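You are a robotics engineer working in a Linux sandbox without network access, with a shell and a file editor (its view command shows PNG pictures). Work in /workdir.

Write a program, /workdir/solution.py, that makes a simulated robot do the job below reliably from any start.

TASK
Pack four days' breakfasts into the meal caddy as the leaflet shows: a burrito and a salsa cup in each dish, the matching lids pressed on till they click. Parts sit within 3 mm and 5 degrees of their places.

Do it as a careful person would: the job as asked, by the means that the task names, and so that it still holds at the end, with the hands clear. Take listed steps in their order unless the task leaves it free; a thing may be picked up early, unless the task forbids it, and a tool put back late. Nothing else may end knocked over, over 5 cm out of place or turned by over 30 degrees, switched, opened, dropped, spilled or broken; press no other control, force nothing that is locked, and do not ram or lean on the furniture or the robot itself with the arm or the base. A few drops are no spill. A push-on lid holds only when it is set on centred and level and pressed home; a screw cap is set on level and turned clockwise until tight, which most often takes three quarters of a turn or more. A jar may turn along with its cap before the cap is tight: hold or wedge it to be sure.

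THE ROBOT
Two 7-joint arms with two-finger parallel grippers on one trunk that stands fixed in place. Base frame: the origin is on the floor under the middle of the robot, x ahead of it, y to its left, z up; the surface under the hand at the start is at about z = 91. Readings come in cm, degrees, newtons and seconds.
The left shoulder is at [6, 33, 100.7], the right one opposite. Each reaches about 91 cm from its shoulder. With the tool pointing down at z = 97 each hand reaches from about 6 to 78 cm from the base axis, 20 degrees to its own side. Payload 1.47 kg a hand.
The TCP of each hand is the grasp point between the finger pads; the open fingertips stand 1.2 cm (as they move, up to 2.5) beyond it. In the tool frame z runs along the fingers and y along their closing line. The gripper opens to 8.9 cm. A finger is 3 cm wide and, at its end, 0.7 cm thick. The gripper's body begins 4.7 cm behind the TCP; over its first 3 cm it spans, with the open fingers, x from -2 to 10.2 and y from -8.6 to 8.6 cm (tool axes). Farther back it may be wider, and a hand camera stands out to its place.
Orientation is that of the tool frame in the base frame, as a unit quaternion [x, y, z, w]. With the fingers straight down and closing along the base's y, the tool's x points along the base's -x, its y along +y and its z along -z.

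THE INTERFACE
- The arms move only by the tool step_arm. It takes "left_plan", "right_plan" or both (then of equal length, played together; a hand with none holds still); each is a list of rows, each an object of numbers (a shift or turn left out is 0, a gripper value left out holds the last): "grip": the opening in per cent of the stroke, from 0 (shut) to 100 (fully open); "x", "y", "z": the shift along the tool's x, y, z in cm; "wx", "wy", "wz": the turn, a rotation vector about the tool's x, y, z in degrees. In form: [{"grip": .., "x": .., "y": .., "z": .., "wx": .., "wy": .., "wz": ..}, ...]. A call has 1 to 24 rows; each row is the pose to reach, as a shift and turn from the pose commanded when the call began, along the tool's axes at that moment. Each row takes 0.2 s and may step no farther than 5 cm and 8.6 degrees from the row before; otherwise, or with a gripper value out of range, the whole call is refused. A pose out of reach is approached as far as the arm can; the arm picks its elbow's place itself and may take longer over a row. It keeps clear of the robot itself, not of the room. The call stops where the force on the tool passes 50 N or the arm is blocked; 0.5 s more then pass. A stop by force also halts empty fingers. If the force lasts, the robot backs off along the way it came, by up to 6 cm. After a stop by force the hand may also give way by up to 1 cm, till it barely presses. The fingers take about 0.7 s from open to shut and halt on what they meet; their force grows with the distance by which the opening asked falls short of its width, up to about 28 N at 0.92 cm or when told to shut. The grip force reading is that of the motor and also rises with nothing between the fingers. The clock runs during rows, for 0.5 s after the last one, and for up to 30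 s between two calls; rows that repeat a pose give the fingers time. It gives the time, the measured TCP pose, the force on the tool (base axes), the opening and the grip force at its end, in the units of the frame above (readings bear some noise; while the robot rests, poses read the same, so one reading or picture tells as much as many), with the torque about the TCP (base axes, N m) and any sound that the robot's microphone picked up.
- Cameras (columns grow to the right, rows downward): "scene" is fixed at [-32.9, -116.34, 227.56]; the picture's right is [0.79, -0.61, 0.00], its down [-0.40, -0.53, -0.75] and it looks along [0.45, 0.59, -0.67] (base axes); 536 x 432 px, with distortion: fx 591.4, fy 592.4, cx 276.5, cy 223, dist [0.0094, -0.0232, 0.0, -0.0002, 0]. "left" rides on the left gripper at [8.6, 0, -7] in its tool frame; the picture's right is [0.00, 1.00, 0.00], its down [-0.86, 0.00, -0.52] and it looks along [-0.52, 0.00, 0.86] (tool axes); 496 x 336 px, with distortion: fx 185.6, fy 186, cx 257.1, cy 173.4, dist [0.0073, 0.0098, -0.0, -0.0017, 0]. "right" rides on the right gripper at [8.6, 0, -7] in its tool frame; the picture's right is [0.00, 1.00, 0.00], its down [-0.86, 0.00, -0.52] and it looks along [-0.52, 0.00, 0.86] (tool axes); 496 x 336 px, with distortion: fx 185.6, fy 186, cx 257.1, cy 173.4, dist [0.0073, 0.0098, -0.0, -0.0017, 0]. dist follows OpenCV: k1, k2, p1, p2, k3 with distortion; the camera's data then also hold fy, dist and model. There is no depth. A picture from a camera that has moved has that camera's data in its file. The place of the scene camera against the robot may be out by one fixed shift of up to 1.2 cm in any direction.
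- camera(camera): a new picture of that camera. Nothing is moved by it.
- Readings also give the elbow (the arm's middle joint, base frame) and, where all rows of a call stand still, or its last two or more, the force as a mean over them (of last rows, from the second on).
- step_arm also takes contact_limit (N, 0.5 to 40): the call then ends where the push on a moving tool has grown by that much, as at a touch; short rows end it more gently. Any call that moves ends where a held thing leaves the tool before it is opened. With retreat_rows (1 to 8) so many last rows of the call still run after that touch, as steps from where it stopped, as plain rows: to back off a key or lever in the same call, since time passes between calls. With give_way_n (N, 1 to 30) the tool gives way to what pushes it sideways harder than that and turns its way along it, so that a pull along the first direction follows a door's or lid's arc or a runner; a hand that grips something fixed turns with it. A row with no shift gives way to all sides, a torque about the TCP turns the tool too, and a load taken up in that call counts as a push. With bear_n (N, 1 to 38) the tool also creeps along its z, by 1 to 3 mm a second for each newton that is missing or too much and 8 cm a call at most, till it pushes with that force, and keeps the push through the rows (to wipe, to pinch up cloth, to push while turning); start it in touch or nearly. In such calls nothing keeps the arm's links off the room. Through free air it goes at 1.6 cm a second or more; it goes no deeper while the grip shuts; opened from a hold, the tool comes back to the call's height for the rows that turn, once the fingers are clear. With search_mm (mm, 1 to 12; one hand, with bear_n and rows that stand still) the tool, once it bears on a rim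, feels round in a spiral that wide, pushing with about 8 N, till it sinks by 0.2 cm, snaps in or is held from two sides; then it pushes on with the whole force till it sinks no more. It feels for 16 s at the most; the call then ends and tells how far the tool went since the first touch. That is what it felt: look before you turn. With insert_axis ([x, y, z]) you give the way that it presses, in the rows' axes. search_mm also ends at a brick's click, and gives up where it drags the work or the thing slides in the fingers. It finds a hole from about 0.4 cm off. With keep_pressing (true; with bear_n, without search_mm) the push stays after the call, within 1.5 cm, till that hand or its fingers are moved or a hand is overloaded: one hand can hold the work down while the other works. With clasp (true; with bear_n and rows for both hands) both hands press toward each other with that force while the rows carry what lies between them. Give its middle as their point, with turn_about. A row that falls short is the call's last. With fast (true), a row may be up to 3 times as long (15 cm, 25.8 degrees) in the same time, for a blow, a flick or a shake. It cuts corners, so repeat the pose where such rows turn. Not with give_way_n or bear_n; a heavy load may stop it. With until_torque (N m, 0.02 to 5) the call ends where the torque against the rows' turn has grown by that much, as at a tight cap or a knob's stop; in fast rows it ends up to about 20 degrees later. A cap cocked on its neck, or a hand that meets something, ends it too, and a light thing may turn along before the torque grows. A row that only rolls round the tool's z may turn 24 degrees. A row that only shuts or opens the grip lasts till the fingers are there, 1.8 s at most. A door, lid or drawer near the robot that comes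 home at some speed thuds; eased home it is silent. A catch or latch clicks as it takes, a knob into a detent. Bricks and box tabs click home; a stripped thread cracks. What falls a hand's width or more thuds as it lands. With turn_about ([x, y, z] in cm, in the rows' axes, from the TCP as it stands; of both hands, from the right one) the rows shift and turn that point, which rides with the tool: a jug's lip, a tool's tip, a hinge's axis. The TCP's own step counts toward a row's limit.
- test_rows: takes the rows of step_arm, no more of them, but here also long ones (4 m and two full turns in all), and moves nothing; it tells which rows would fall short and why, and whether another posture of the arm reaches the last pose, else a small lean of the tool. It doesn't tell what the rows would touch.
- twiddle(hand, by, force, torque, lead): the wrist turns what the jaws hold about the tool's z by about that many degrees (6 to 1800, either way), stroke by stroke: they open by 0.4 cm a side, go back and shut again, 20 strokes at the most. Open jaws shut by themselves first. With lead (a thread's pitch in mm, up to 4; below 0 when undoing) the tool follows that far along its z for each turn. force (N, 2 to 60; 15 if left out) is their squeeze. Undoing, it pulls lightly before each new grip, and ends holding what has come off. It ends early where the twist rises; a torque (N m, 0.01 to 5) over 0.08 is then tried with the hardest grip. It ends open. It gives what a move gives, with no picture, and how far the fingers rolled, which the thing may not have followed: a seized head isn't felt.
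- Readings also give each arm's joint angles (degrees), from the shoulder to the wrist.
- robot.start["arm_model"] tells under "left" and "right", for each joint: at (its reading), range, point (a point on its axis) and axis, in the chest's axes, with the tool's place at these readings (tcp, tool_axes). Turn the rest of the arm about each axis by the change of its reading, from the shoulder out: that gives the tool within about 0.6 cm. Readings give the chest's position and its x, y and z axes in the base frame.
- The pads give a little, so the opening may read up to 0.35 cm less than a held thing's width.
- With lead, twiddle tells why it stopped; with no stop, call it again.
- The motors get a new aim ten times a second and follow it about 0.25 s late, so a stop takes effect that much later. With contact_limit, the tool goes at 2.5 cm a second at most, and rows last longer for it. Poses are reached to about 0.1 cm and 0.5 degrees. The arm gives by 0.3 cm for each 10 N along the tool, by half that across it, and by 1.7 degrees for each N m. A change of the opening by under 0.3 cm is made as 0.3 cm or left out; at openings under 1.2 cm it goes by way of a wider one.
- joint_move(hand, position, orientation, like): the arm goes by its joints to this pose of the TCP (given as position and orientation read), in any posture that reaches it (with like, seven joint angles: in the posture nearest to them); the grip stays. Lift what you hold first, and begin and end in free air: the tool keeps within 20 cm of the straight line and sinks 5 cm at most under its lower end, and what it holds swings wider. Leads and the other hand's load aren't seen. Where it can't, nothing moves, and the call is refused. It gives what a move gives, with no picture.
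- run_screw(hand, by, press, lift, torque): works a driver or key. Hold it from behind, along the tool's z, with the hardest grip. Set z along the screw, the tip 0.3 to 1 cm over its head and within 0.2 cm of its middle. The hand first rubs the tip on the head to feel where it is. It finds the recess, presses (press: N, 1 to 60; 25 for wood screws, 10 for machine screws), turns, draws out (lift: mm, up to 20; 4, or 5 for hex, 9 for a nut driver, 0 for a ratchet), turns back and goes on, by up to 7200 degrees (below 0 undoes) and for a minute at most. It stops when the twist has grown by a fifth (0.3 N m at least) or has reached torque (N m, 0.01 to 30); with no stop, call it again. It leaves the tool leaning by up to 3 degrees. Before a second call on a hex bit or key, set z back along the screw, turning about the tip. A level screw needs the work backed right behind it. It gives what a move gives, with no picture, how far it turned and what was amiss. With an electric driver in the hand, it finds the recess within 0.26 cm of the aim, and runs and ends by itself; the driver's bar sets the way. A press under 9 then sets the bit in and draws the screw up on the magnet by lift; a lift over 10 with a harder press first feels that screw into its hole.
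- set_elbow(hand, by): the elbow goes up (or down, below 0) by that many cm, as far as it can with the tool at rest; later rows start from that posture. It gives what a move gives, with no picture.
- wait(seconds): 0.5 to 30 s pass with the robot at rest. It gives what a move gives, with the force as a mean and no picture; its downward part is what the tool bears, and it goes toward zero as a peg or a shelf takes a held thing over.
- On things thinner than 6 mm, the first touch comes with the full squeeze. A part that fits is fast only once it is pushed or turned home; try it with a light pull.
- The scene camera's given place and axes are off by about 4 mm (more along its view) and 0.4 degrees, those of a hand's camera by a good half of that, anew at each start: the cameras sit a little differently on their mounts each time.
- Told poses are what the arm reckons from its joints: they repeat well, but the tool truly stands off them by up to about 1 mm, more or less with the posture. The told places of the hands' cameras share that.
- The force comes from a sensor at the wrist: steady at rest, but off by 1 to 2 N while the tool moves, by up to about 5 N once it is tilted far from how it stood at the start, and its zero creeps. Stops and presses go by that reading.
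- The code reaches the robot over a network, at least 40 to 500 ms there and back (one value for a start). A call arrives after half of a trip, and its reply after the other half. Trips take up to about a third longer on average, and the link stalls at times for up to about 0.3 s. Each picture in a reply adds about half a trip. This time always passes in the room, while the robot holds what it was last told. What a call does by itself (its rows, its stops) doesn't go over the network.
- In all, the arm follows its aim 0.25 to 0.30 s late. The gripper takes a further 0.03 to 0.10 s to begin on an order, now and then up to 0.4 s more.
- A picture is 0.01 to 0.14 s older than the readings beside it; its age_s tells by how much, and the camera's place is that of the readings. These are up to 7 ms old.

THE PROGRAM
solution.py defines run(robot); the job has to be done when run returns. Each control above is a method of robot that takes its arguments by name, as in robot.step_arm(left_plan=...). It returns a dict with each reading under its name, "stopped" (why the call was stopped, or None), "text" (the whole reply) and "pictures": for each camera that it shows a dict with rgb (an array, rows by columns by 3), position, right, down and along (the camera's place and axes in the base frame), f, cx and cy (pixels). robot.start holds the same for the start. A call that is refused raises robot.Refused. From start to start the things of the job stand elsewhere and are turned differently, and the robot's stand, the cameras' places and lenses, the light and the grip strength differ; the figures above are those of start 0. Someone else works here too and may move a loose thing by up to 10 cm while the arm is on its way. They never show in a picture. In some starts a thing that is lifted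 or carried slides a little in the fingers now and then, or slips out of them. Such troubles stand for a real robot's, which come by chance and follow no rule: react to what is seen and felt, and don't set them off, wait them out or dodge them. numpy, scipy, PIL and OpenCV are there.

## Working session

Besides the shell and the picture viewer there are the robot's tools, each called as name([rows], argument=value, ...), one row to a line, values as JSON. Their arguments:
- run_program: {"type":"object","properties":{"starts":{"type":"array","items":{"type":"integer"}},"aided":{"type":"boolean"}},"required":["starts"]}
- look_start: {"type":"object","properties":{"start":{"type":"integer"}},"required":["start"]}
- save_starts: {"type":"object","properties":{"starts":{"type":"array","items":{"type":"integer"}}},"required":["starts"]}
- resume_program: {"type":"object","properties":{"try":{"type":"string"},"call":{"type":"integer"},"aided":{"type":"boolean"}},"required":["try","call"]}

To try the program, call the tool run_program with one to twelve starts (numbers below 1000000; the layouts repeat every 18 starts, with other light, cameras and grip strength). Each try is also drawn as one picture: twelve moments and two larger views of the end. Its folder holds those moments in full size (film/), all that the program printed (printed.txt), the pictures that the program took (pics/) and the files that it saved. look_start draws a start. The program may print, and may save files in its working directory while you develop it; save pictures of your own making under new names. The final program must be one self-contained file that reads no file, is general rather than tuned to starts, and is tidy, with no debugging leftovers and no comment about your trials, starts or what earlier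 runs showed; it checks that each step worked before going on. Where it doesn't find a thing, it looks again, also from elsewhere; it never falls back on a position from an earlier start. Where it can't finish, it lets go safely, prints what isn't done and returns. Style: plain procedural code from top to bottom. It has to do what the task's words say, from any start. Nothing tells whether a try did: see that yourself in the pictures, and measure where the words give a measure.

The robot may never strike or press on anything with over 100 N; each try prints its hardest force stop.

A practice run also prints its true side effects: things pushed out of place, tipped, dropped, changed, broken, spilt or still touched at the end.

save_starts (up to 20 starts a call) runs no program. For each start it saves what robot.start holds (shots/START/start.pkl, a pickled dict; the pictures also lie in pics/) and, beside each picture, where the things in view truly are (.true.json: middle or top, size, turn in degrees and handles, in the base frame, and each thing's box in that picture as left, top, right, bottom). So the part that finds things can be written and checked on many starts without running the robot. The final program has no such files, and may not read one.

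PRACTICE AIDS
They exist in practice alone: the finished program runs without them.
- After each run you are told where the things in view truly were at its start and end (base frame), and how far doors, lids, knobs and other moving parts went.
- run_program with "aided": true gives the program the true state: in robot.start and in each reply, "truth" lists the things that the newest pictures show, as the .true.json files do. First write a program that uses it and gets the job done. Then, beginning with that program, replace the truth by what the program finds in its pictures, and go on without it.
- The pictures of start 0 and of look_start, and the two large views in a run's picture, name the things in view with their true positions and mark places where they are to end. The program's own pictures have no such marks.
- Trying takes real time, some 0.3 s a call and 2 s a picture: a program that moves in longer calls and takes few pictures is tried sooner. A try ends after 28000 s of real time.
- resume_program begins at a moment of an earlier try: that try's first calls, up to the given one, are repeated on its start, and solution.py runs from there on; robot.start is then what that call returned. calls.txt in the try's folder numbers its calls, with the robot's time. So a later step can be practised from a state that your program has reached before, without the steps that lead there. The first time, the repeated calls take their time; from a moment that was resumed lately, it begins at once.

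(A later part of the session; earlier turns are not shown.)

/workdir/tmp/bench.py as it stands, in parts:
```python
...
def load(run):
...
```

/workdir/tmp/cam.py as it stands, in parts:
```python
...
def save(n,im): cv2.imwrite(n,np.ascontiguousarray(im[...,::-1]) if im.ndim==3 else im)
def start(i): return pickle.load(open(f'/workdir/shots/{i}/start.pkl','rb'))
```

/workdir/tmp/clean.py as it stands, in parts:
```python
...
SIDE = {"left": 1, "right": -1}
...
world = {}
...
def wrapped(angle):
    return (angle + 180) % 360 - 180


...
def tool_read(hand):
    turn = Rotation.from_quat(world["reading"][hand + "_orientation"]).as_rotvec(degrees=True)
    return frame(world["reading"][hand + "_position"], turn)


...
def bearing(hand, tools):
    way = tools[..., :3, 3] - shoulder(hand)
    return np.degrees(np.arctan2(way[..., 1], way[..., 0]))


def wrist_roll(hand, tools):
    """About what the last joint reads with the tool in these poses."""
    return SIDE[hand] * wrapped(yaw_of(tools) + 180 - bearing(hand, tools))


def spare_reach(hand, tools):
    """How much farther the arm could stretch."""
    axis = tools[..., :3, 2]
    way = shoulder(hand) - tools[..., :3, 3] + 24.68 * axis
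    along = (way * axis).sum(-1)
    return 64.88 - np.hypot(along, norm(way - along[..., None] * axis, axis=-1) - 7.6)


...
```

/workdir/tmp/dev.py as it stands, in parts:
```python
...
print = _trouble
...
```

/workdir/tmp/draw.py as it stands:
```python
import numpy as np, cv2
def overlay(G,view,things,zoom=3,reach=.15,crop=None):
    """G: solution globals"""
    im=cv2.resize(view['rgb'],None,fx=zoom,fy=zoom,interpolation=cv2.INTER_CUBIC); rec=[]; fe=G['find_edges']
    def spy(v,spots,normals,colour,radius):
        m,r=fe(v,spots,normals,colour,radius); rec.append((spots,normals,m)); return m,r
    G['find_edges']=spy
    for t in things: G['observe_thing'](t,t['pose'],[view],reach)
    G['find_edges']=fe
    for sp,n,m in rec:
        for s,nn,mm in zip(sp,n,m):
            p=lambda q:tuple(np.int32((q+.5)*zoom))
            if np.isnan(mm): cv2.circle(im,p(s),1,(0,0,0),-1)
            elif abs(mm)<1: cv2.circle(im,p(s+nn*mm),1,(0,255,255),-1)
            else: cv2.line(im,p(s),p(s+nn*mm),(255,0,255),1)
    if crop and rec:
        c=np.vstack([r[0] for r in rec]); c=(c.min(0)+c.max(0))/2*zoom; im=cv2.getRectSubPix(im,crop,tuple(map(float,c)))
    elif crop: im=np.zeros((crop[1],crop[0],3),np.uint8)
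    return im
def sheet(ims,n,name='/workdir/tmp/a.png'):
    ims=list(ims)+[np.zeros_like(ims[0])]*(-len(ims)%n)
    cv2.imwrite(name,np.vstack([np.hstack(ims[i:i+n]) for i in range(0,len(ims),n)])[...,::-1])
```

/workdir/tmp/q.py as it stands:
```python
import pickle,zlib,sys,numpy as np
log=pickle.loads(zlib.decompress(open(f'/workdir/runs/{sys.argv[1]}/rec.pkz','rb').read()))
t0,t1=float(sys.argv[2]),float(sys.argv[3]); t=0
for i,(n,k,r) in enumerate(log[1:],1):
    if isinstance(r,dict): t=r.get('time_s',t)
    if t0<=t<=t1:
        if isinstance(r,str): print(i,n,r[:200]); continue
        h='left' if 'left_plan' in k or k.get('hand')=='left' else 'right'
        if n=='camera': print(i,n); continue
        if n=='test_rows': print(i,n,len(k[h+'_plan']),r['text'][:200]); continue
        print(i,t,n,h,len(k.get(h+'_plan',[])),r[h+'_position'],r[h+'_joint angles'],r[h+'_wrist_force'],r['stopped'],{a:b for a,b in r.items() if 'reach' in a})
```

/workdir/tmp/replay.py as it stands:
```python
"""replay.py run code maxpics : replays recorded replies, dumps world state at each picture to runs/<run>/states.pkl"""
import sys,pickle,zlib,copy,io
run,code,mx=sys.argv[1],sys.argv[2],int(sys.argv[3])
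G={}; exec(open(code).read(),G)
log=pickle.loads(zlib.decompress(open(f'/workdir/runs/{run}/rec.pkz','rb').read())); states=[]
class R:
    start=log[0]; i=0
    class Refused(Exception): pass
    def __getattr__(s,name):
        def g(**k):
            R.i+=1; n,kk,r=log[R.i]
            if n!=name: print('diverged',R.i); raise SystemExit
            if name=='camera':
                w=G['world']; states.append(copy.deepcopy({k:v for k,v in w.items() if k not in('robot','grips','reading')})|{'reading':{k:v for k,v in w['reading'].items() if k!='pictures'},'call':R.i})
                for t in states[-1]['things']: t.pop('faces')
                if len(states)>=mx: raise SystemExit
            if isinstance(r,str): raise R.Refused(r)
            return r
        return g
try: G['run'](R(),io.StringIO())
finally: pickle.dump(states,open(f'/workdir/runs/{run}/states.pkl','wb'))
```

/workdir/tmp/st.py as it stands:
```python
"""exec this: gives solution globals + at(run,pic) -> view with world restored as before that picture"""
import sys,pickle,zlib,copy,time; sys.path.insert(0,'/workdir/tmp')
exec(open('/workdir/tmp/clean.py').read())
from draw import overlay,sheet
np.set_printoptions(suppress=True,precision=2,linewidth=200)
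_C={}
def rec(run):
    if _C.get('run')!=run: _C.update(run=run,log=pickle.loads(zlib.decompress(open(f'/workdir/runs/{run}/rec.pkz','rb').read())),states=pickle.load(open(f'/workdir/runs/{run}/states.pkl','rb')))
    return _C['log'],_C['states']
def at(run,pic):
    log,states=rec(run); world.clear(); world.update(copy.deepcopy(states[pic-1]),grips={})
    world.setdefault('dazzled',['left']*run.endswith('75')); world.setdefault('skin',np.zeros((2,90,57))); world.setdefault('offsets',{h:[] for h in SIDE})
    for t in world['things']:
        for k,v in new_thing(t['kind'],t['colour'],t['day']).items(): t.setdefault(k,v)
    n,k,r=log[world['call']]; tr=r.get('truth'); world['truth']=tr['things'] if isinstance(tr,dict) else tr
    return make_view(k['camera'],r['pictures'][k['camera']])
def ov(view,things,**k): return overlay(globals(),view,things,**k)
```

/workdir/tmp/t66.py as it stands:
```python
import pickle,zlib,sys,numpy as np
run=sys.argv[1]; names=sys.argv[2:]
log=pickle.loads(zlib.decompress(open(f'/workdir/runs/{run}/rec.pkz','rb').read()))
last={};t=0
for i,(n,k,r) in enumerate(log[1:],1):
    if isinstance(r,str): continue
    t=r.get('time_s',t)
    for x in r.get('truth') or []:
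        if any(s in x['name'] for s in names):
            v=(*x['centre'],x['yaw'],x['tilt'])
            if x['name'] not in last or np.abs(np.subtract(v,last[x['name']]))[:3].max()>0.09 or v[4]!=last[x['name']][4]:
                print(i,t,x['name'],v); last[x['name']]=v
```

```bash
cd /workdir; (for r in 84 80 85 87 82 83; do timeout 1200 python tmp/replay.py 024_start$r runs/024_start$r/solution.py 999 >/dev/null 2>&1; done &) ; python tmp/score.py runs/024* | grep -v TROUBLE | cut -c1-200; python tmp/story.py runs/024_start8[0457] | cut -c1-800; for r in 80 84; do python tmp/t66.py 024_start$r "blue burrito dish" | tail -6; done
```

```text
024_start75 t 74.4  MISSING-red-burrito MISSING-red-cup MISSING-red-lid MISSING-yellow-burrito MISSING-yellow-cup MISSING-yellow-lid MISSING-green-burrito MISSING-green-cup MISSING-green-lid MISSING-b
024_start80 t 1274.1  MISSING-green-lid dis 0,1,1,1/1 bur 2,1,1,4/1 cup 0,1,1,5/10 lid 0,0/0 | plans 43 relay 23 caught 1 slid 1 lost 0 nopress 0 unreach 422
024_start82 t 906.7  MISSING-red-cup MISSING-red-lid dis 1,1,1,2/0 bur 2,1,1,0/2 cup 1,1,1/0 lid 0,0/0 | plans 24 relay 2 caught 0 slid 2 lost 0 nopress 0 unreach 0
      269.2   HEARD thud
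024_start83 t 926.4  dis 1,1,1,2/1 bur 1,2,2,1/1 cup 0,1,1,1/0 lid 0,0,0/1 | plans 28 relay 5 caught 0 slid 2 lost 0 nopress 0 unreach 0
024_start84 t 999.4  dis 1,2,1,4/0 bur 2,1,1,2/2 cup 1,2,0,1/10 lid 0,1,0/0 | plans 27 relay 4 caught 0 slid 3 lost 0 nopress 4 unreach 1
      764.0   HEARD pop
024_start85 t 889.1  dis 2,2,2,2/0 bur 2,2,1,2/2 cup 0,1,1,3/0 lid 0,0,0/0 | plans 27 relay 6 caught 7 slid 5 lost 0 nopress 0 unreach 0
024_start86 t 638.5  dis 0,0,1,2/1 bur 1,1,1,2/2 cup 1,1,1,1/0 lid 0,0,0/1 | plans 21 relay 1 caught 1 slid 4 lost 0 nopress 0 unreach 0
024_start87 t 1401.3  MISSING-red-lid MISSING-yellow-lid dis 1,1,1,1/1 bur 1,1,2,2/1 cup 2,1,3,1/0 lid 0/0 | plans 35 relay 10 caught 0 slid 3 lost 0 nopress 0 unreach 4
024_start80
  THU dish: 50 Pl0 61 !test drop! F[z3 t14=14 e0.0] 70 Pl1 put=0 e0.1
  TUE dish: 128 Pl11 140 !test drop! F[z3 t0=0 e0.0] 153 Pl1 put=0 e0.0
  TUE cup: 274 Pl0 put=0 e0.1 298 Pl0 put=0 e0.1
  MON lid: 465 Pr2 481 !test drop! F[z5 t56=56 e0.0] SLIDE F[z5 t62=61 e0.1] 506 Pr56R-90 TIP F[z0 t3=0 e0.1] 555 Pl1 put=0 e0.0 <snap>uu
  Not done: 1274 !WED lid!
024_start84
  WED dish: 110 Pl2 125 !test drop! F[z2 t9=10 e0.1] 150 Pl2 put=0 e0.0
  WED burrito: 201 Pl0 215 !test drop! r-180 F[z4 t180=148 e0.2] 225 Pl32R-180 r180 eased TIP r0 F[z-0 t0=0 e0.2] 271 Pl1 r0 put=0 e0.1
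  THU burrito: 324 Pl0 put=0 e0.1 361 Pr24 put=0 e0.2
  TUE lid: 585 Pr0 602 !test drop! F[z5 t61=60 e0.2] SLIDE F[z5 t62=61 e0.1] SLIDE F[z5 t62=61 e0.1] 645 Pr64R-90 TIP F[z0 t0=0 e0.1] 682 Pl1 put=0 e0.1 <snap>
  MON lid: 726 Pr2 744 !test drop! F[z5 t54=53 e0.1] SLIDE <pop> <snap> F[z5 t78=86 e0.5] 772 Pl44R90 TIP F[z3 t180=180 e0.1] 811 Pl26R-180 eased TIP F[z0 t0=0 e0.1] 865 Pl1
  MON lid: 900 Pl1 put=0 e0.1 <snap>
  All four: 999 !999.4 TROUBLE All four b!
024_start85
  MON burrito: 182 Pl0 put=0 e0.1 202 Pl24 put=0 e0.2
  MON cup: 271 Pl0 281 !test drop! F[z3 t53=51 e0.2] 289 Pl9 put=0 e0.1
  THU lid: 390 Pr0 404 !test drop! F[z3 t47] 413 Pr62R-90 TIP F[z0 t0] 446 Pr2 put <snap>
  TUE lid: 531 Pr1 546 !test drop! F[z0 t0=0 e0.1] 557 Pr12 put=0 e0.2 <snap>
  MON lid: 593 Pr2 607 !test drop! F[z5 t55=56 e0.2] SLIDE F[z5 t61=60 e0.2] 630 Pr60R-90 650 !the fingers met somethin! F[z5 t60=61 e0.1] 661 Pr66R-90 679 !the fingers met somethin! F[z5 t49=50 e0.2] SLIDE F[z5 t61=60 e0.2] 701 Pr58R-90 723 !the fingers met somethin! F[z5 t60=61 e0.2] 761 Pl70R-90 768 !the fingers met somethin! F[z5 t59=61 e0.1] SLIDE F[z5 t62=61 e0.2] SLIDE F[z5 t61=60 e0.2] 807 Pr65R-90 TIP F[z0 t0=0 e0.2] 848 Pr7 put=0 e0.1 <snap>
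  All four: 889 !889.1 TROUBLE All four b!
024_start87
  MON burrito: 143 Pl0 159 !test drop! r0 F[z-0 t0=0 e0.2] 170 Pl0 r0 put=0 e0.2
  WED burrito: 225 Pl1 put=0 e0.1 262 Pr24 274 !it slipped out of the fi! r0 F[z2 t0=0 e0.1] 285 Pr24 r0 put=0 e0.1
  THU burrito: 338 Pl2 352 !test drop! r60 F[z3 t60=77 e0.5] SLIDE r60 F[z3 t60=65 e0.2] 380 Pr91R60 r60 413 !it slipped out of the fi! r60 F[z3 t60=75 e0.1] 424 Pr95R60 r60 TIP F- F- F- F- F- F- r60 F[z2 t60=76 e1.3] r60 F[z3 t60=76 e0.2]uuu 542 Pr94R60 r-60u 574 Pl86R-60 r60 596 Pr95R60 r60 618 !it slipped out of the fi! r60 F[z3 t60=81 e0.2] 632 Pr96R60 r60 TIP F- r60 F[z1 t60=64 e0.3] 696 Pr54R60 r60 TIP r0 F[z-0 t0=0 e0.2] 739 Pr5 r0 put=0 e0.2
  WED cup: F- F[z4 t13] 783 Pr1 797 !the fingers didn't close! F- F- F- F- F- F- F- 852 Pr0 866 !test drop! F[z4 t153=180 e0.7] 876 Pr32R180 TIP F[z2 t77=78 e0.1] 935 Pr9 put=0 e0.1
  TUE cup: 968 Pr0 985 !test drop! F[z4 t50=48 e0.2] 997 Pr5 put=0 e0.1
  MON cup: 1063 Pl0 put=0 e0.1 1093 Pl0 put=0 e0.1
  WED lid: 1127 Pr0 1145 !test drop! F- F[z3 t41=42 e0.1] SLIDE F[z4 t31=31 e0.1] 1183 Pr32R 1212 !the fingers met somethin! F[z4 t31=31 e0.1] 1223 Pr32R put=0 e0.1 1271 Pr3 put=0 e0.1 <snap>
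  THU lid: 1308 Pr0 1324 !test drop! F[z0 t0] SLIDE F[z0 t0] 1354 Pr2 put <snap>
  DEV ABORT: 1401 !1401.3 TROUBLE DEV ABORT!
57 90.4 blue burrito dish (47.6, -5.9, 93.3, -90.0, 0)
297 430.1 blue burrito dish (47.7, -5.9, 93.3, -90.0, 0)
338 501.5 blue burrito dish (47.7, -5.7, 93.4, -90.0, 3)
339 503.4 blue burrito dish (47.6, -5.8, 93.3, -90.0, 0)
349 532.5 blue burrito dish (47.5, -4.7, 95.1, -90.0, 51)
350 537.9 blue burrito dish (47.6, -6.0, 93.7, -89.0, 10)
360 624.9 blue burrito dish (51.6, -10.6, 93.4, -93.0, 3)
361 626.1 blue burrito dish (51.5, -10.7, 93.3, -93.0, 0)
368 640.2 blue burrito dish (51.5, -10.6, 93.4, -93.0, 2)
369 641.4 blue burrito dish (51.4, -10.6, 93.3, -93.0, 0)
380 660.1 blue burrito dish (51.4, -9.8, 94.9, -93.0, 44)
381 664.1 blue burrito dish (51.4, -11.1, 93.7, -93.0, 10)
```

```bash
cd /workdir && tmp/lg 024_start80 488 556 "follow caddy\|follow .* burrito\|follow .* cup" | cut -c1-140 | head -40; python tmp/q.py 024_start80 520 538 | cut -c1-150;  tmp/lg 024_start80 590 700 "follow\|pic\|gap\|fingers\|held" | cut -c1-200 | uniq -w 25 | head -24
```

```text
 488.3 pic 83 call 333
 489.7 pic 84 call 335
 489.7 FALLEN MON lid True (52.56 -7.74 4.95 y97.5 t55.5) .44 .51 .22 .00 .02 .03 e [.04 -.01 .01] dyaw -171.5 tilt 56
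 489.7 WAYOUT MON lid (52.56 -7.74 4.95 y97.5 t55.5) [-.49 2.45 0 ]
 503.4 SLIDE MON lid
 504.7 pic 85 call 341
 506.0 pic 86 call 343
 506.0 FALLEN MON lid True (52.74 -7.52 5.02 y97.3 t61.7) .39 .42 .81 .76 .02 .05 e [0 .01 -.07] dyaw -171.7 tilt 61
 506.0 PLAN MON lid try 5 right cost 56.3 take (58.37 -6.64 8.43 y-170.1 t146.1) put (51.33 43.44 5.61 y-60.0 t121.3) RELAY -90
 526.8 pic 87 call 346
 531.5 gap 3.10 -> 3.28 8.0 N
 543.0 gap 4.10 -> 4.12 .1 N
 544.2 TIPPED MON lid -90
 553.3 pic 88 call 357
 555.3 pic 89 call 359
 555.3 FALLEN MON lid True (55.12 39.59 .02 y33.2 t2.8) .00 .23 .26 .06 .10 .79 e [-.1 -.02 .02] dyaw .2 tilt 0
 555.3 PLAN MON lid try 7 left cost 1.3 take (55.29 39.58 3.50 y-56.8 t177.2) put (47.55 19.90 6.37 y-179.4 t180.0) 
345 526.8 step_arm right 5 [57.83, -4.13, 103.94] [-85.2, -38.5, 105.7, 90.1, 5.3, 65.4, 11.9] [-0.2, 0.2, 0.0] None {}
346 camera
347 530.0 step_arm right 11 [58.34, -6.58, 99.5] [-84.2, -39.0, 105.6, 99.0, 6.1, 57.0, 11.6] [0.2, 0.4, 0.2] None {}
348 531.5 step_arm right 2 [58.37, -6.68, 99.48] [-84.8, -39.0, 105.9, 98.4, 6.4, 57.7, 11.6] [-0.1, -0.9, 0.4] None {}
349 532.5 step_arm right 2 [57.89, -4.26, 103.82] [-85.1, -39.2, 105.2, 90.2, 5.9, 65.3, 11.5] [-0.1, -0.3, -0.7] None {}
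350 537.9 step_arm right 19 [47.8, 41.43, 99.79] [-110.2, -53.0, 167.9, 63.6, 28.8, 5.6, -92.5] [-1.2, -0.5, 1.4] None {}
 593.8 press True
 599.5 UNREACHABLE right hand would fall short: row 6, 7, 8 (row 6: joint 7 at its end (1 is at the shoulder); short by .6 cm and 22.0 degrees; another posture of the arm
 599.5 PLAN WED lid try 1 right cost 22.0 take (65.93 -17.77 3.91 y-174.6 t155.0) put (62.49 -22.80 3.91 y180.0 t155.0) RELAY 
 615.9 lower .0 touch [-.01 -.07 -.01 .16 -.03 -.23]
 620.5 put WED lid [25.56 17.68 -2.88 179.72] .95 e [.01 -.01 0 ] dyaw .2 tilt 0
 620.5 UNREACHABLE right hand would fall short: row 6, 7, 8 (row 6: joint 7 at its end (1 is at the shoulder); short by .2 cm and 3.0 degrees; another posture of the arm 
 624.3 UNREACHABLE right hand would fall short: row 6, 7, 8 (row 6: joint 7 at its end (1 is at the shoulder); short by .3 cm and 8.0 degrees; another posture of the arm 
 624.3 PLAN WED lid try 2 right cost 14.2 take (65.51 -22.71 3.49 y-179.8 t180.0) put (65.50 -22.80 3.49 y180.0 t180.0) RELAY 
 644.9 lower -.02 touch [.08 -.06 .02 .11 -.24 .08]
 649.8 put WED lid [25.6 17.72 -2.88 179.46] .94 e [.05 -.05 0 ] dyaw -.0 tilt 0
 649.8 UNREACHABLE right hand would fall short: row 6, 7, 8 (row 6: joint 7 at its end (1 is at the shoulder); short by .1 cm and 4.0 degrees; another posture of the arm 
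 653.5 UNREACHABLE right hand would fall short: row 6, 7, 8 (row 6: joint 7 at its end (1 is at the shoulder); short by .3 cm and 8.0 degrees; another posture of the arm 
 653.5 PLAN WED lid try 3 right cost 14.2 take (65.55 -22.75 3.49 y180.0 t180.0) put (65.50 -22.80 3.49 y180.0 t180.0) RELAY 
 676.5 lower -.0 touch [.07 -.01 0 .11 0 .08]
 681.5 put WED lid [25.63 17.74 -2.88 179.43] .94 e [-.03 -.07 0 ] dyaw -.1 tilt 0
 681.5 UNREACHABLE right hand would fall short: row 6, 7, 8 (row 6: joint 7 at its end (1 is at the shoulder); short by .1 cm and 3.0 degrees; another posture of the arm 
 685.3 UNREACHABLE right hand would fall short: row 6, 7, 8 (row 6: joint 7 at its end (1 is at the shoulder); short by .2 cm and 8.0 degrees; another posture of the arm 
 685.3 PLAN WED lid try 4 right cost 14.2 take (65.57 -22.77 3.49 y179.9 t180.0) put (65.50 -22.80 3.49 y180.0 t180.0) RELAY 
```

```bash
cd /workdir && grep UNREACH runs/024_start80/out.txt | sed 's/right hand would fall short: //; s/(1 is at the shoulder)//; s/another posture.*last pose//' | sed -n '1,8p;20,24p' | cut -c1-200; echo; grep -c UNREACH runs/01[27]*/out.txt | grep -v ":0"; grep -h UNREACH runs/01[279]*/out.txt | sed 's/ would fall short: //; s/(1 is at the shoulder)//; s/another posture.*last pose//' | cut -c1-170 | uniq -w 8; grep "PLAN WED lid" runs/01[27]_start{44,62}/out.txt | cut -c1-170; python - <<'E'
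import pickle
m=pickle.load(open('/workdir/shots/0/start.pkl','rb'))['arm_model']['right']
print([j['range'] for j in (m['joints'] if isinstance(m,dict) and 'joints' in m else m)])
E
```

```text
 599.5   UNREACHABLE row 6, 7, 8 (row 6: joint 7 at its end ; short by 0.6 cm and 22.0 degrees; ) [-28.4, -34.1, -0.1, 127.1, 16.3, 60.0, -33.3]
 599.5   UNREACHABLE row 6, 7, 8 (row 6: joint 7 at its end ; short by 0.3 cm and 15.0 degrees; ) [-28.4, -34.1, -0.1, 127.1, 16.3, 60.0, -33.3]
 620.5   UNREACHABLE row 6, 7, 8 (row 6: joint 7 at its end ; short by 0.2 cm and 3.0 degrees; ) [-19.7, 3.6, 31.7, 116.7, -11.2, 36.9, 19.4]
 624.3   UNREACHABLE row 6, 7, 8 (row 6: joint 7 at its end ; short by 0.3 cm and 8.0 degrees; ) [-27.2, -34.1, -1.1, 127.2, 16.0, 59.8, -33.2]
 624.3   UNREACHABLE row 6, 7, 8 (row 6: joint 7 at its end ; short by 0.4 cm and 16.0 degrees; ) [-27.2, -34.1, -1.1, 127.2, 16.0, 59.8, -33.2]
 624.3   UNREACHABLE row 7, 8 (row 7: joint 7 at its end ; short by 1.0 cm and 2.0 degrees; ) [-27.2, -34.1, -1.1, 127.2, 16.0, 59.8, -33.2]
 624.3   UNREACHABLE row 6, 7, 8 (row 6: the arm is stretched; short by 1.7 cm and 50.0 degrees; ) [-27.2, -34.1, -1.1, 127.2, 16.0, 59.8, -33.2]
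 624.3   UNREACHABLE row 6, 7, 8 (row 6: joint 7 at its end ; short by 0.1 cm and 3.0 degrees; ) [-27.2, -34.1, -1.1, 127.2, 16.0, 59.8, -33.2]
 624.3   UNREACHABLE row 6, 7, 8 (row 6: joint 7 at its end ; short by 0.2 cm and 6.0 degrees; ) [-27.2, -34.1, -1.1, 127.2, 16.0, 59.8, -33.2]
 624.3   UNREACHABLE row 6, 7, 8 (row 6: joint 7 at its end ; short by 0.3 cm and 11.0 degrees; ) [-27.2, -34.1, -1.1, 127.2, 16.0, 59.8, -33.2]
 624.3   UNREACHABLE row 6, 7, 8 (row 6: joint 7 at its end ; short by 0.4 cm and 11.0 degrees; ) [-27.2, -34.1, -1.1, 127.2, 16.0, 59.8, -33.2]
 649.8   UNREACHABLE row 6, 7, 8 (row 6: joint 7 at its end ; short by 0.1 cm and 4.0 degrees; ) [-10.3, 28.1, 27.5, 77.7, -12.8, 77.0, 17.3]
 653.5   UNREACHABLE row 6, 7, 8 (row 6: joint 7 at its end ; short by 0.3 cm and 8.0 degrees; ) [-27.4, -34.1, -0.7, 127.1, 15.6, 59.9, -32.9]

runs/012_start43/out.txt:6
runs/012_start46/out.txt:1
runs/017_start57/out.txt:1
runs/017_start58/out.txt:1
runs/017_start61/out.txt:8
runs/017_start70/out.txt:1
 107.6   UNREACHABLE left handrow 6, 7 (row 6: joint 7 at its end ; short by 0.7 cm and 11.0 degrees; ) [28.0, 36.5, 31.3, 66.8, -25.9, 74.6, 48.5]
 113.4   UNREACHABLE left handrow 6, 7 (row 6: joint 7 at its end ; short by 0.4 cm and 5.0 degrees; ) [-28.2, -33.9, -0.2, 127.0, 16.3, 60.1, -33.1]
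  52.5   UNREACHABLE left handrow 5, 6 (row 5: joint 7 at its end ; short by 6.0 cm and 90.0 degrees; ) [-4.1, -1.7, 57.5, 112.5, 1.5, 69.0, 144.8]
 114.5   UNREACHABLE left handrow 6, 7 (row 6: joint 7 at its end ; short by 14.3 cm and 103.0 degrees; ) [5.5, 52.2, 76.8, 68.3, -50.3, 93.2, -103.5]
 117.4   UNREACHABLE left handrow 4, 5 (row 4: joint 7 at its end ; short by 1.6 cm and 17.0 degrees; ) [-6.4, 41.0, 41.1, 62.9, -17.7, 79.0, -56.3]
 102.8   UNREACHABLE left handrow 6, 7 (row 6: joint 7 at its end ; short by 0.8 cm and 11.0 degrees; ) [27.1, 36.4, 32.0, 67.3, -26.1, 74.1, 48.9]
 110.2   UNREACHABLE left handrow 6, 7 (row 6: joint 7 at its end ; short by 0.4 cm and 6.0 degrees; ) [-28.1, -33.9, -0.2, 126.8, 15.9, 60.2, -33.0]
 141.0   UNREACHABLE left handrow 3, 4, 5, 6 (row 3: joint 7 at its end ; short by 0.0 cm and 98.0 degrees; ) [-26.8, 38.6, 34.3, 64.1, -11.7, 87.5, -117.0]
 109.6   UNREACHABLE left handrow 6, 7 (row 6: joint 7 at its end ; short by 0.1 cm and 5.0 degrees; ) [25.7, 37.3, 37.4, 69.2, -38.0, 71.2, 61.8]
 153.4   UNREACHABLE left handrow 6, 7, 8 (row 6: joint 7 at its end ; short by 0.5 cm and 16.0 degrees; ) [-16.0, -51.7, 17.7, 150.5, 19.0, 49.3, -9.3]
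 160.6   UNREACHABLE left handrow 6, 7, 8 (row 6: joint 7 at its end ; short by 0.3 cm and 9.0 degrees; ) [-27.6, -34.0, -0.7, 127.0, 16.0, 60.1, -32.9]
 114.0   UNREACHABLE left handrow 4, 5 (row 4: joint 7 at its end ; short by 1.6 cm and 17.0 degrees; ) [-5.3, 40.9, 39.4, 62.1, -16.3, 79.3, -57.3]
  96.3   UNREACHABLE left handrow 6, 7 (row 6: joint 7 at its end ; short by 0.7 cm and 10.0 degrees; ) [27.4, 37.0, 32.8, 65.7, -27.0, 75.8, 48.7]
 101.9   UNREACHABLE left handrow 6, 7 (row 6: joint 7 at its end ; short by 0.4 cm and 6.0 degrees; ) [-28.8, -33.9, 0.0, 127.0, 17.0, 60.4, -33.9]
runs/012_start44/out.txt: 410.5 PLAN WED lid try 1 right cost 9.1 take (65.89 -17.69 3.84 y-175.1 t18.0) put (50.59 2.31 6.72 y1.7 t18.0) 
runs/017_start62/out.txt: 638.9 PLAN WED lid try 1 right cost 12.7 take (65.90 -17.63 3.84 y-174.4 t18.0) put (50.48 2.65 6.72 y0.6 t18.0) Traceback (most recent call last):
  File "<stdin>", line 3, in <module>
TypeError: string indices must be integers, not 'str'
```

```bash
cd /workdir && cat > tmp/t13.py <<'E'
import glob
exec(open('/workdir/tmp/st.py').read())
R=[]
for d in sorted(glob.glob('/workdir/runs/01[79]*')+glob.glob('/workdir/runs/024*')):
    log=pickle.loads(zlib.decompress(open(d+'/rec.pkz','rb').read()))
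    for n,k,r in log[14:]:
        if n!='step_arm' or isinstance(r,str): continue
        h='left' if 'left_plan' in k else 'right'; world['reading']=r; T=tool_read(h)
        if T[2,3]<103: R.append((r[h+'_joint angles'][6],wrist_roll(h,T),-SIDE[h]*bearing(h,T),spare_reach(h,T),np.degrees(np.arccos(-T[2,2])),r[h+'_joint angles'][2]))
R=np.array(R); np.save('/workdir/tmp/j7.npy',R)
print(R[:,0].min(),R[:,0].max())
R=R[R[:,4]<45]; e=wrapped(R[:,0]-R[:,1])
for b0 in range(-50,70,15):
    print('bearing',b0,*['%4d:%4.0f [%4.0f %4.0f]'%(m.sum(),np.median(e[m]),*np.percentile(e[m],(3,97))) if m.sum()>5 else ' '*21 for s0,s1 in ((0,10),(10,20),(20,30),(30,60)) for m in [(R[:,2]>=b0)&(R[:,2]<b0+15)&(R[:,3]>=s0)&(R[:,3]<s1)]])
for w0 in range(-180,180,30):
    m=(R[:,1]>=w0)&(R[:,1]<w0+30)
    if m.any(): print(w0,m.sum(),np.percentile(e[m],(3,50,97)))
E
python tmp/t13.py
```

```text
-164.9 175.7
bearing -50                          6:  -0 [  -0    0]   37:  -1 [  -3    6]                      
bearing -35   77:   1 [  -7   17]   58:   1 [  -1    4]  130:  -0 [  -6   44]   40:  -3 [ -14   41]
bearing -20  233:   4 [ -21   17]  108:   4 [  -1   23]  144:  -1 [ -14   10]  115:  -7 [ -24   47]
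bearing -5  396:   8 [   1   15]  294:   5 [ -20   24]  206:  -3 [ -24   27]  121:  -6 [ -20   36]
bearing 10  375:   7 [ -17   17]  856:   6 [ -17   17]  327:  -5 [ -17   40]   32: -13 [ -27   -1]
bearing 25 1045:  11 [ -17   20]  934:   7 [ -14   22]  269:  -3 [ -24   23]   16: -24 [ -34  -17]
bearing 40  566:  15 [ -18   27]  310:   7 [ -18   24]   51:  -2 [ -44   10]                      
bearing 55   89:  15 [ -19   20]   10:   2 [   0    5]                                            
-180 46 [-10.91   2.58  17.9 ]
-150 141 [-8.99  1.03 32.41]
-120 28 [-24.05  -1.43  19.84]
-90 187 [-16.26   1.18  21.13]
-60 369 [-33.3    0.88  26.77]
-30 1541 [-15.85   4.68  16.98]
0 2944 [-17.01   6.61  22.1 ]
30 1390 [-18.81  11.5   26.17]
60 47 [-27.53   4.72  13.53]
90 30 [-32.3  -11.74   4.58]
120 119 [-14.26   3.13  12.66]
150 13 [-3.75 -1.44 11.44]/workdir/tmp/t13.py:9: RuntimeWarning: invalid value encountered in arccos
  if T[2,3]<103: R.append((r[h+'_joint angles'][6],wrist_roll(h,T),-SIDE[h]*bearing(h,T),spare_reach(h,T),np.degrees(np.arccos(-T[2,2])),r[h+'_joint angles'][2]))
```

```bash
cd /workdir; grep "WED cup" runs/024_start87/out.txt | awk '$1<853' | cut -c1-110; grep " pic" runs/024_start87/out.txt | awk '$1>770 && $1<853' | tr -s ' ' | cut -d' ' -f2,4 | tr '\n' ';'; ls runs/024*/states.pkl; echo; grep -l "find .* False None" runs/01[279]*/out.txt runs/024*/out.txt | while read f; do echo $f $(grep "find .* False None" $f | awk '{print $3,$4}' | sort | uniq -c | tr '\n' ' '); done
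```

```text
  19.3 find WED cup True (33.16 -9.88 0.00 y1.9 t0.0) 0.02 0.08 0.00 0.12 0.02 0.00 s0.00 est-true [-0.04 -2.8
 284.8   DOUBT WED cup 0.93
 284.8 find WED cup False (33.17 -9.90 -0.00 y2.5 t0.0) 0.00 0.14 0.19 0.15 0.38 0.03 s0.00 est-true [-0.03 -2
 776.3 find WED cup False (33.17 -9.90 -0.00 y2.5 t0.0) 0.00 0.21 0.06 0.02 0.12 0.22 s0.00 est-true [-0.03 -2
 778.3 find WED cup False (33.17 -9.90 -0.00 y2.5 t0.0) 0.00 0.28 0.14 0.13 0.13 0.37 s0.00 est-true [-0.03 -2
 778.3 FALLEN WED cup False (33.17 -9.90 -0.00 y2.5 t0.0) 0.07 0.41 0.12 0.38 0.41 0.02 est-true [-0.03 -2.9  
 783.0 find WED cup False (33.17 -9.90 -0.00 y2.5 t0.0) 0.02 0.15 0.15 0.35 0.21 0.25 s0.00 est-true [-0.03 -2
 783.0 FALLEN WED cup True (52.41 -39.08 3.50 y1.7 t12.9) 0.00 0.11 0.04 0.00 0.06 0.23 
 783.0 PLAN WED cup try 2 right cost 0.8 take (53.26 -38.68 8.17 y-89.7 t169.5) put (60.53 -11.77 6.36 y-154.8
 788.9   follow WED cup [0. 0. 0.] 0.19 
 788.9   DOUBT WED cup 0.67
 788.9   DOUBT WED cup 0.67
 796.7 TROUBLE WED cup: the fingers didn't close on it
 804.8 find WED cup False (52.41 -39.08 3.50 y-59.2 t12.9) 0.21 0.22 0.02 0.29 s0.00 
 806.7 find WED cup False (52.41 -39.08 3.50 y-59.2 t12.9) 0.12 0.03 0.24 0.27 s0.00 
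 806.7 FALLEN WED cup False (52.41 -39.08 3.50 y-59.2 t12.9) 0.07 0.22 0.23 0.00 0.00 0.00 
 810.5 find WED cup False (52.41 -39.08 3.50 y-59.2 t12.9) 0.03 0.07 0.09 0.10 s0.00 
 810.5 FALLEN WED cup False (52.41 -39.08 3.50 y-59.2 t12.9) 0.03 0.10 0.05 0.15 0.14 0.05 
 816.1 find WED cup False (52.41 -39.08 3.50 y-59.2 t12.9) 0.00 0.26 0.18 0.39 0.11 0.21 s0.00 
 816.1 FALLEN WED cup False (52.41 -39.08 3.50 y-59.2 t12.9) 0.00 0.00 0.06 0.12 0.09 0.00 
 824.1 find WED cup False (52.41 -39.08 3.50 y-59.2 t12.9) 0.00 0.39 0.27 0.11 0.21 0.07 s0.00 
 824.1 FALLEN WED cup False (52.41 -39.08 3.50 y-59.2 t12.9) 0.00 0.00 0.06 0.12 0.09 0.00 
 828.8 find WED cup False (52.41 -39.08 3.50 y-59.2 t12.9) 0.00 0.22 0.15 0.32 0.16 0.18 s0.00 
 828.8 FALLEN WED cup False (52.41 -39.08 3.50 y-59.2 t12.9) 0.22 0.27 0.24 0.32 0.20 0.21 
 834.2 find WED cup False (52.41 -39.08 3.50 y-59.2 t12.9) 0.00 0.39 0.25 0.07 0.28 0.27 s0.00 
 834.2 FALLEN WED cup False (52.41 -39.08 3.50 y-59.2 t12.9) 0.45 0.26 0.15 0.05 0.20 0.20 
 844.6 find WED cup False (52.41 -39.08 3.50 y-59.2 t12.9) 0.28 0.20 0.12 0.17 0.04 0.03 s0.00 
 844.6 FALLEN WED cup False (52.41 -39.08 3.50 y-59.2 t12.9) 0.11 0.00 0.15 0.00 0.08 0.00 
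 849.6 find WED cup True (37.84 -67.11 0.00 y1.0 t0.0) 0.22 0.91 s0.00 est-true [-0.06 -0.01  0.05] dyaw 0.0 t
 852.1 PLAN WED cup try 4 right cost 0.0 take (37.84 -67.11 4.54 y-89.0 t180.0) put (60.77 -11.65 6.14 y-154.8
770.6 83;773.5 84;776.3 85;778.3 86;783.0 87;788.9 88;804.8 89;806.7 90;810.5 91;816.1 92;824.1 93;828.8 94;834.2 95;844.6 96;849.6 97;852.1 98;runs/024_start80/states.pkl
runs/024_start84/states.pkl
runs/024_start85/states.pkl

runs/012_start44/out.txt 2 THU cup
runs/017_start57/out.txt 2 WED cup
runs/019_start75/out.txt 2 MON burrito 2 MON cup 2 THU burrito 2 TUE burrito 2 WED burrito 2 WED cup
runs/024_start75/out.txt 1 MON burrito 2 MON cup 1 THU burrito 1 TUE burrito 1 WED burrito 2 WED cup 1 WED dish 1 tray False
```

```bash
cd /workdir && grep "MON cup" runs/024_start87/out.txt | cut -c1-130 | head -5; python - <<'E'
exec(open('/workdir/tmp/st.py').read())
log=pickle.loads(zlib.decompress(open(f'/workdir/runs/024_start87/rec.pkz','rb').read()))
P=[r['pictures'][k['camera']] for n,k,r in log[1:] if n=='camera']
sheet([log[0]['pictures']['left']['rgb'],log[0]['pictures']['right']['rgb'],P[1]['rgb'],P[84]['rgb'],P[86]['rgb'],P[87]['rgb']],3)
E
```

```text
  19.3 find MON cup True (33.17 -6.73 -0.00 y0.2 t0.0) 0.91 s0.00 est-true [-0.03  0.27  0.05] dyaw 0.0 tilt 0
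1063.2 PLAN MON cup try 1 left cost 0.1 take (33.21 -6.93 4.54 y-89.8 t180.0) put (62.27 5.68 6.14 y145.5 t180.0)  
1067.9   follow MON cup [ 0.04 -0.    0.05] 0.95 est-true [-0.03  0.05  0.05] dyaw 0.0 tilt 0
1076.1 TESTOFF MON cup
1092.8   put MON cup  [  0.35   0.09  -0.   -29.77] 0.97 est-true [-0.05 -0.04  0.05] dyaw 0.0 tilt 0
```

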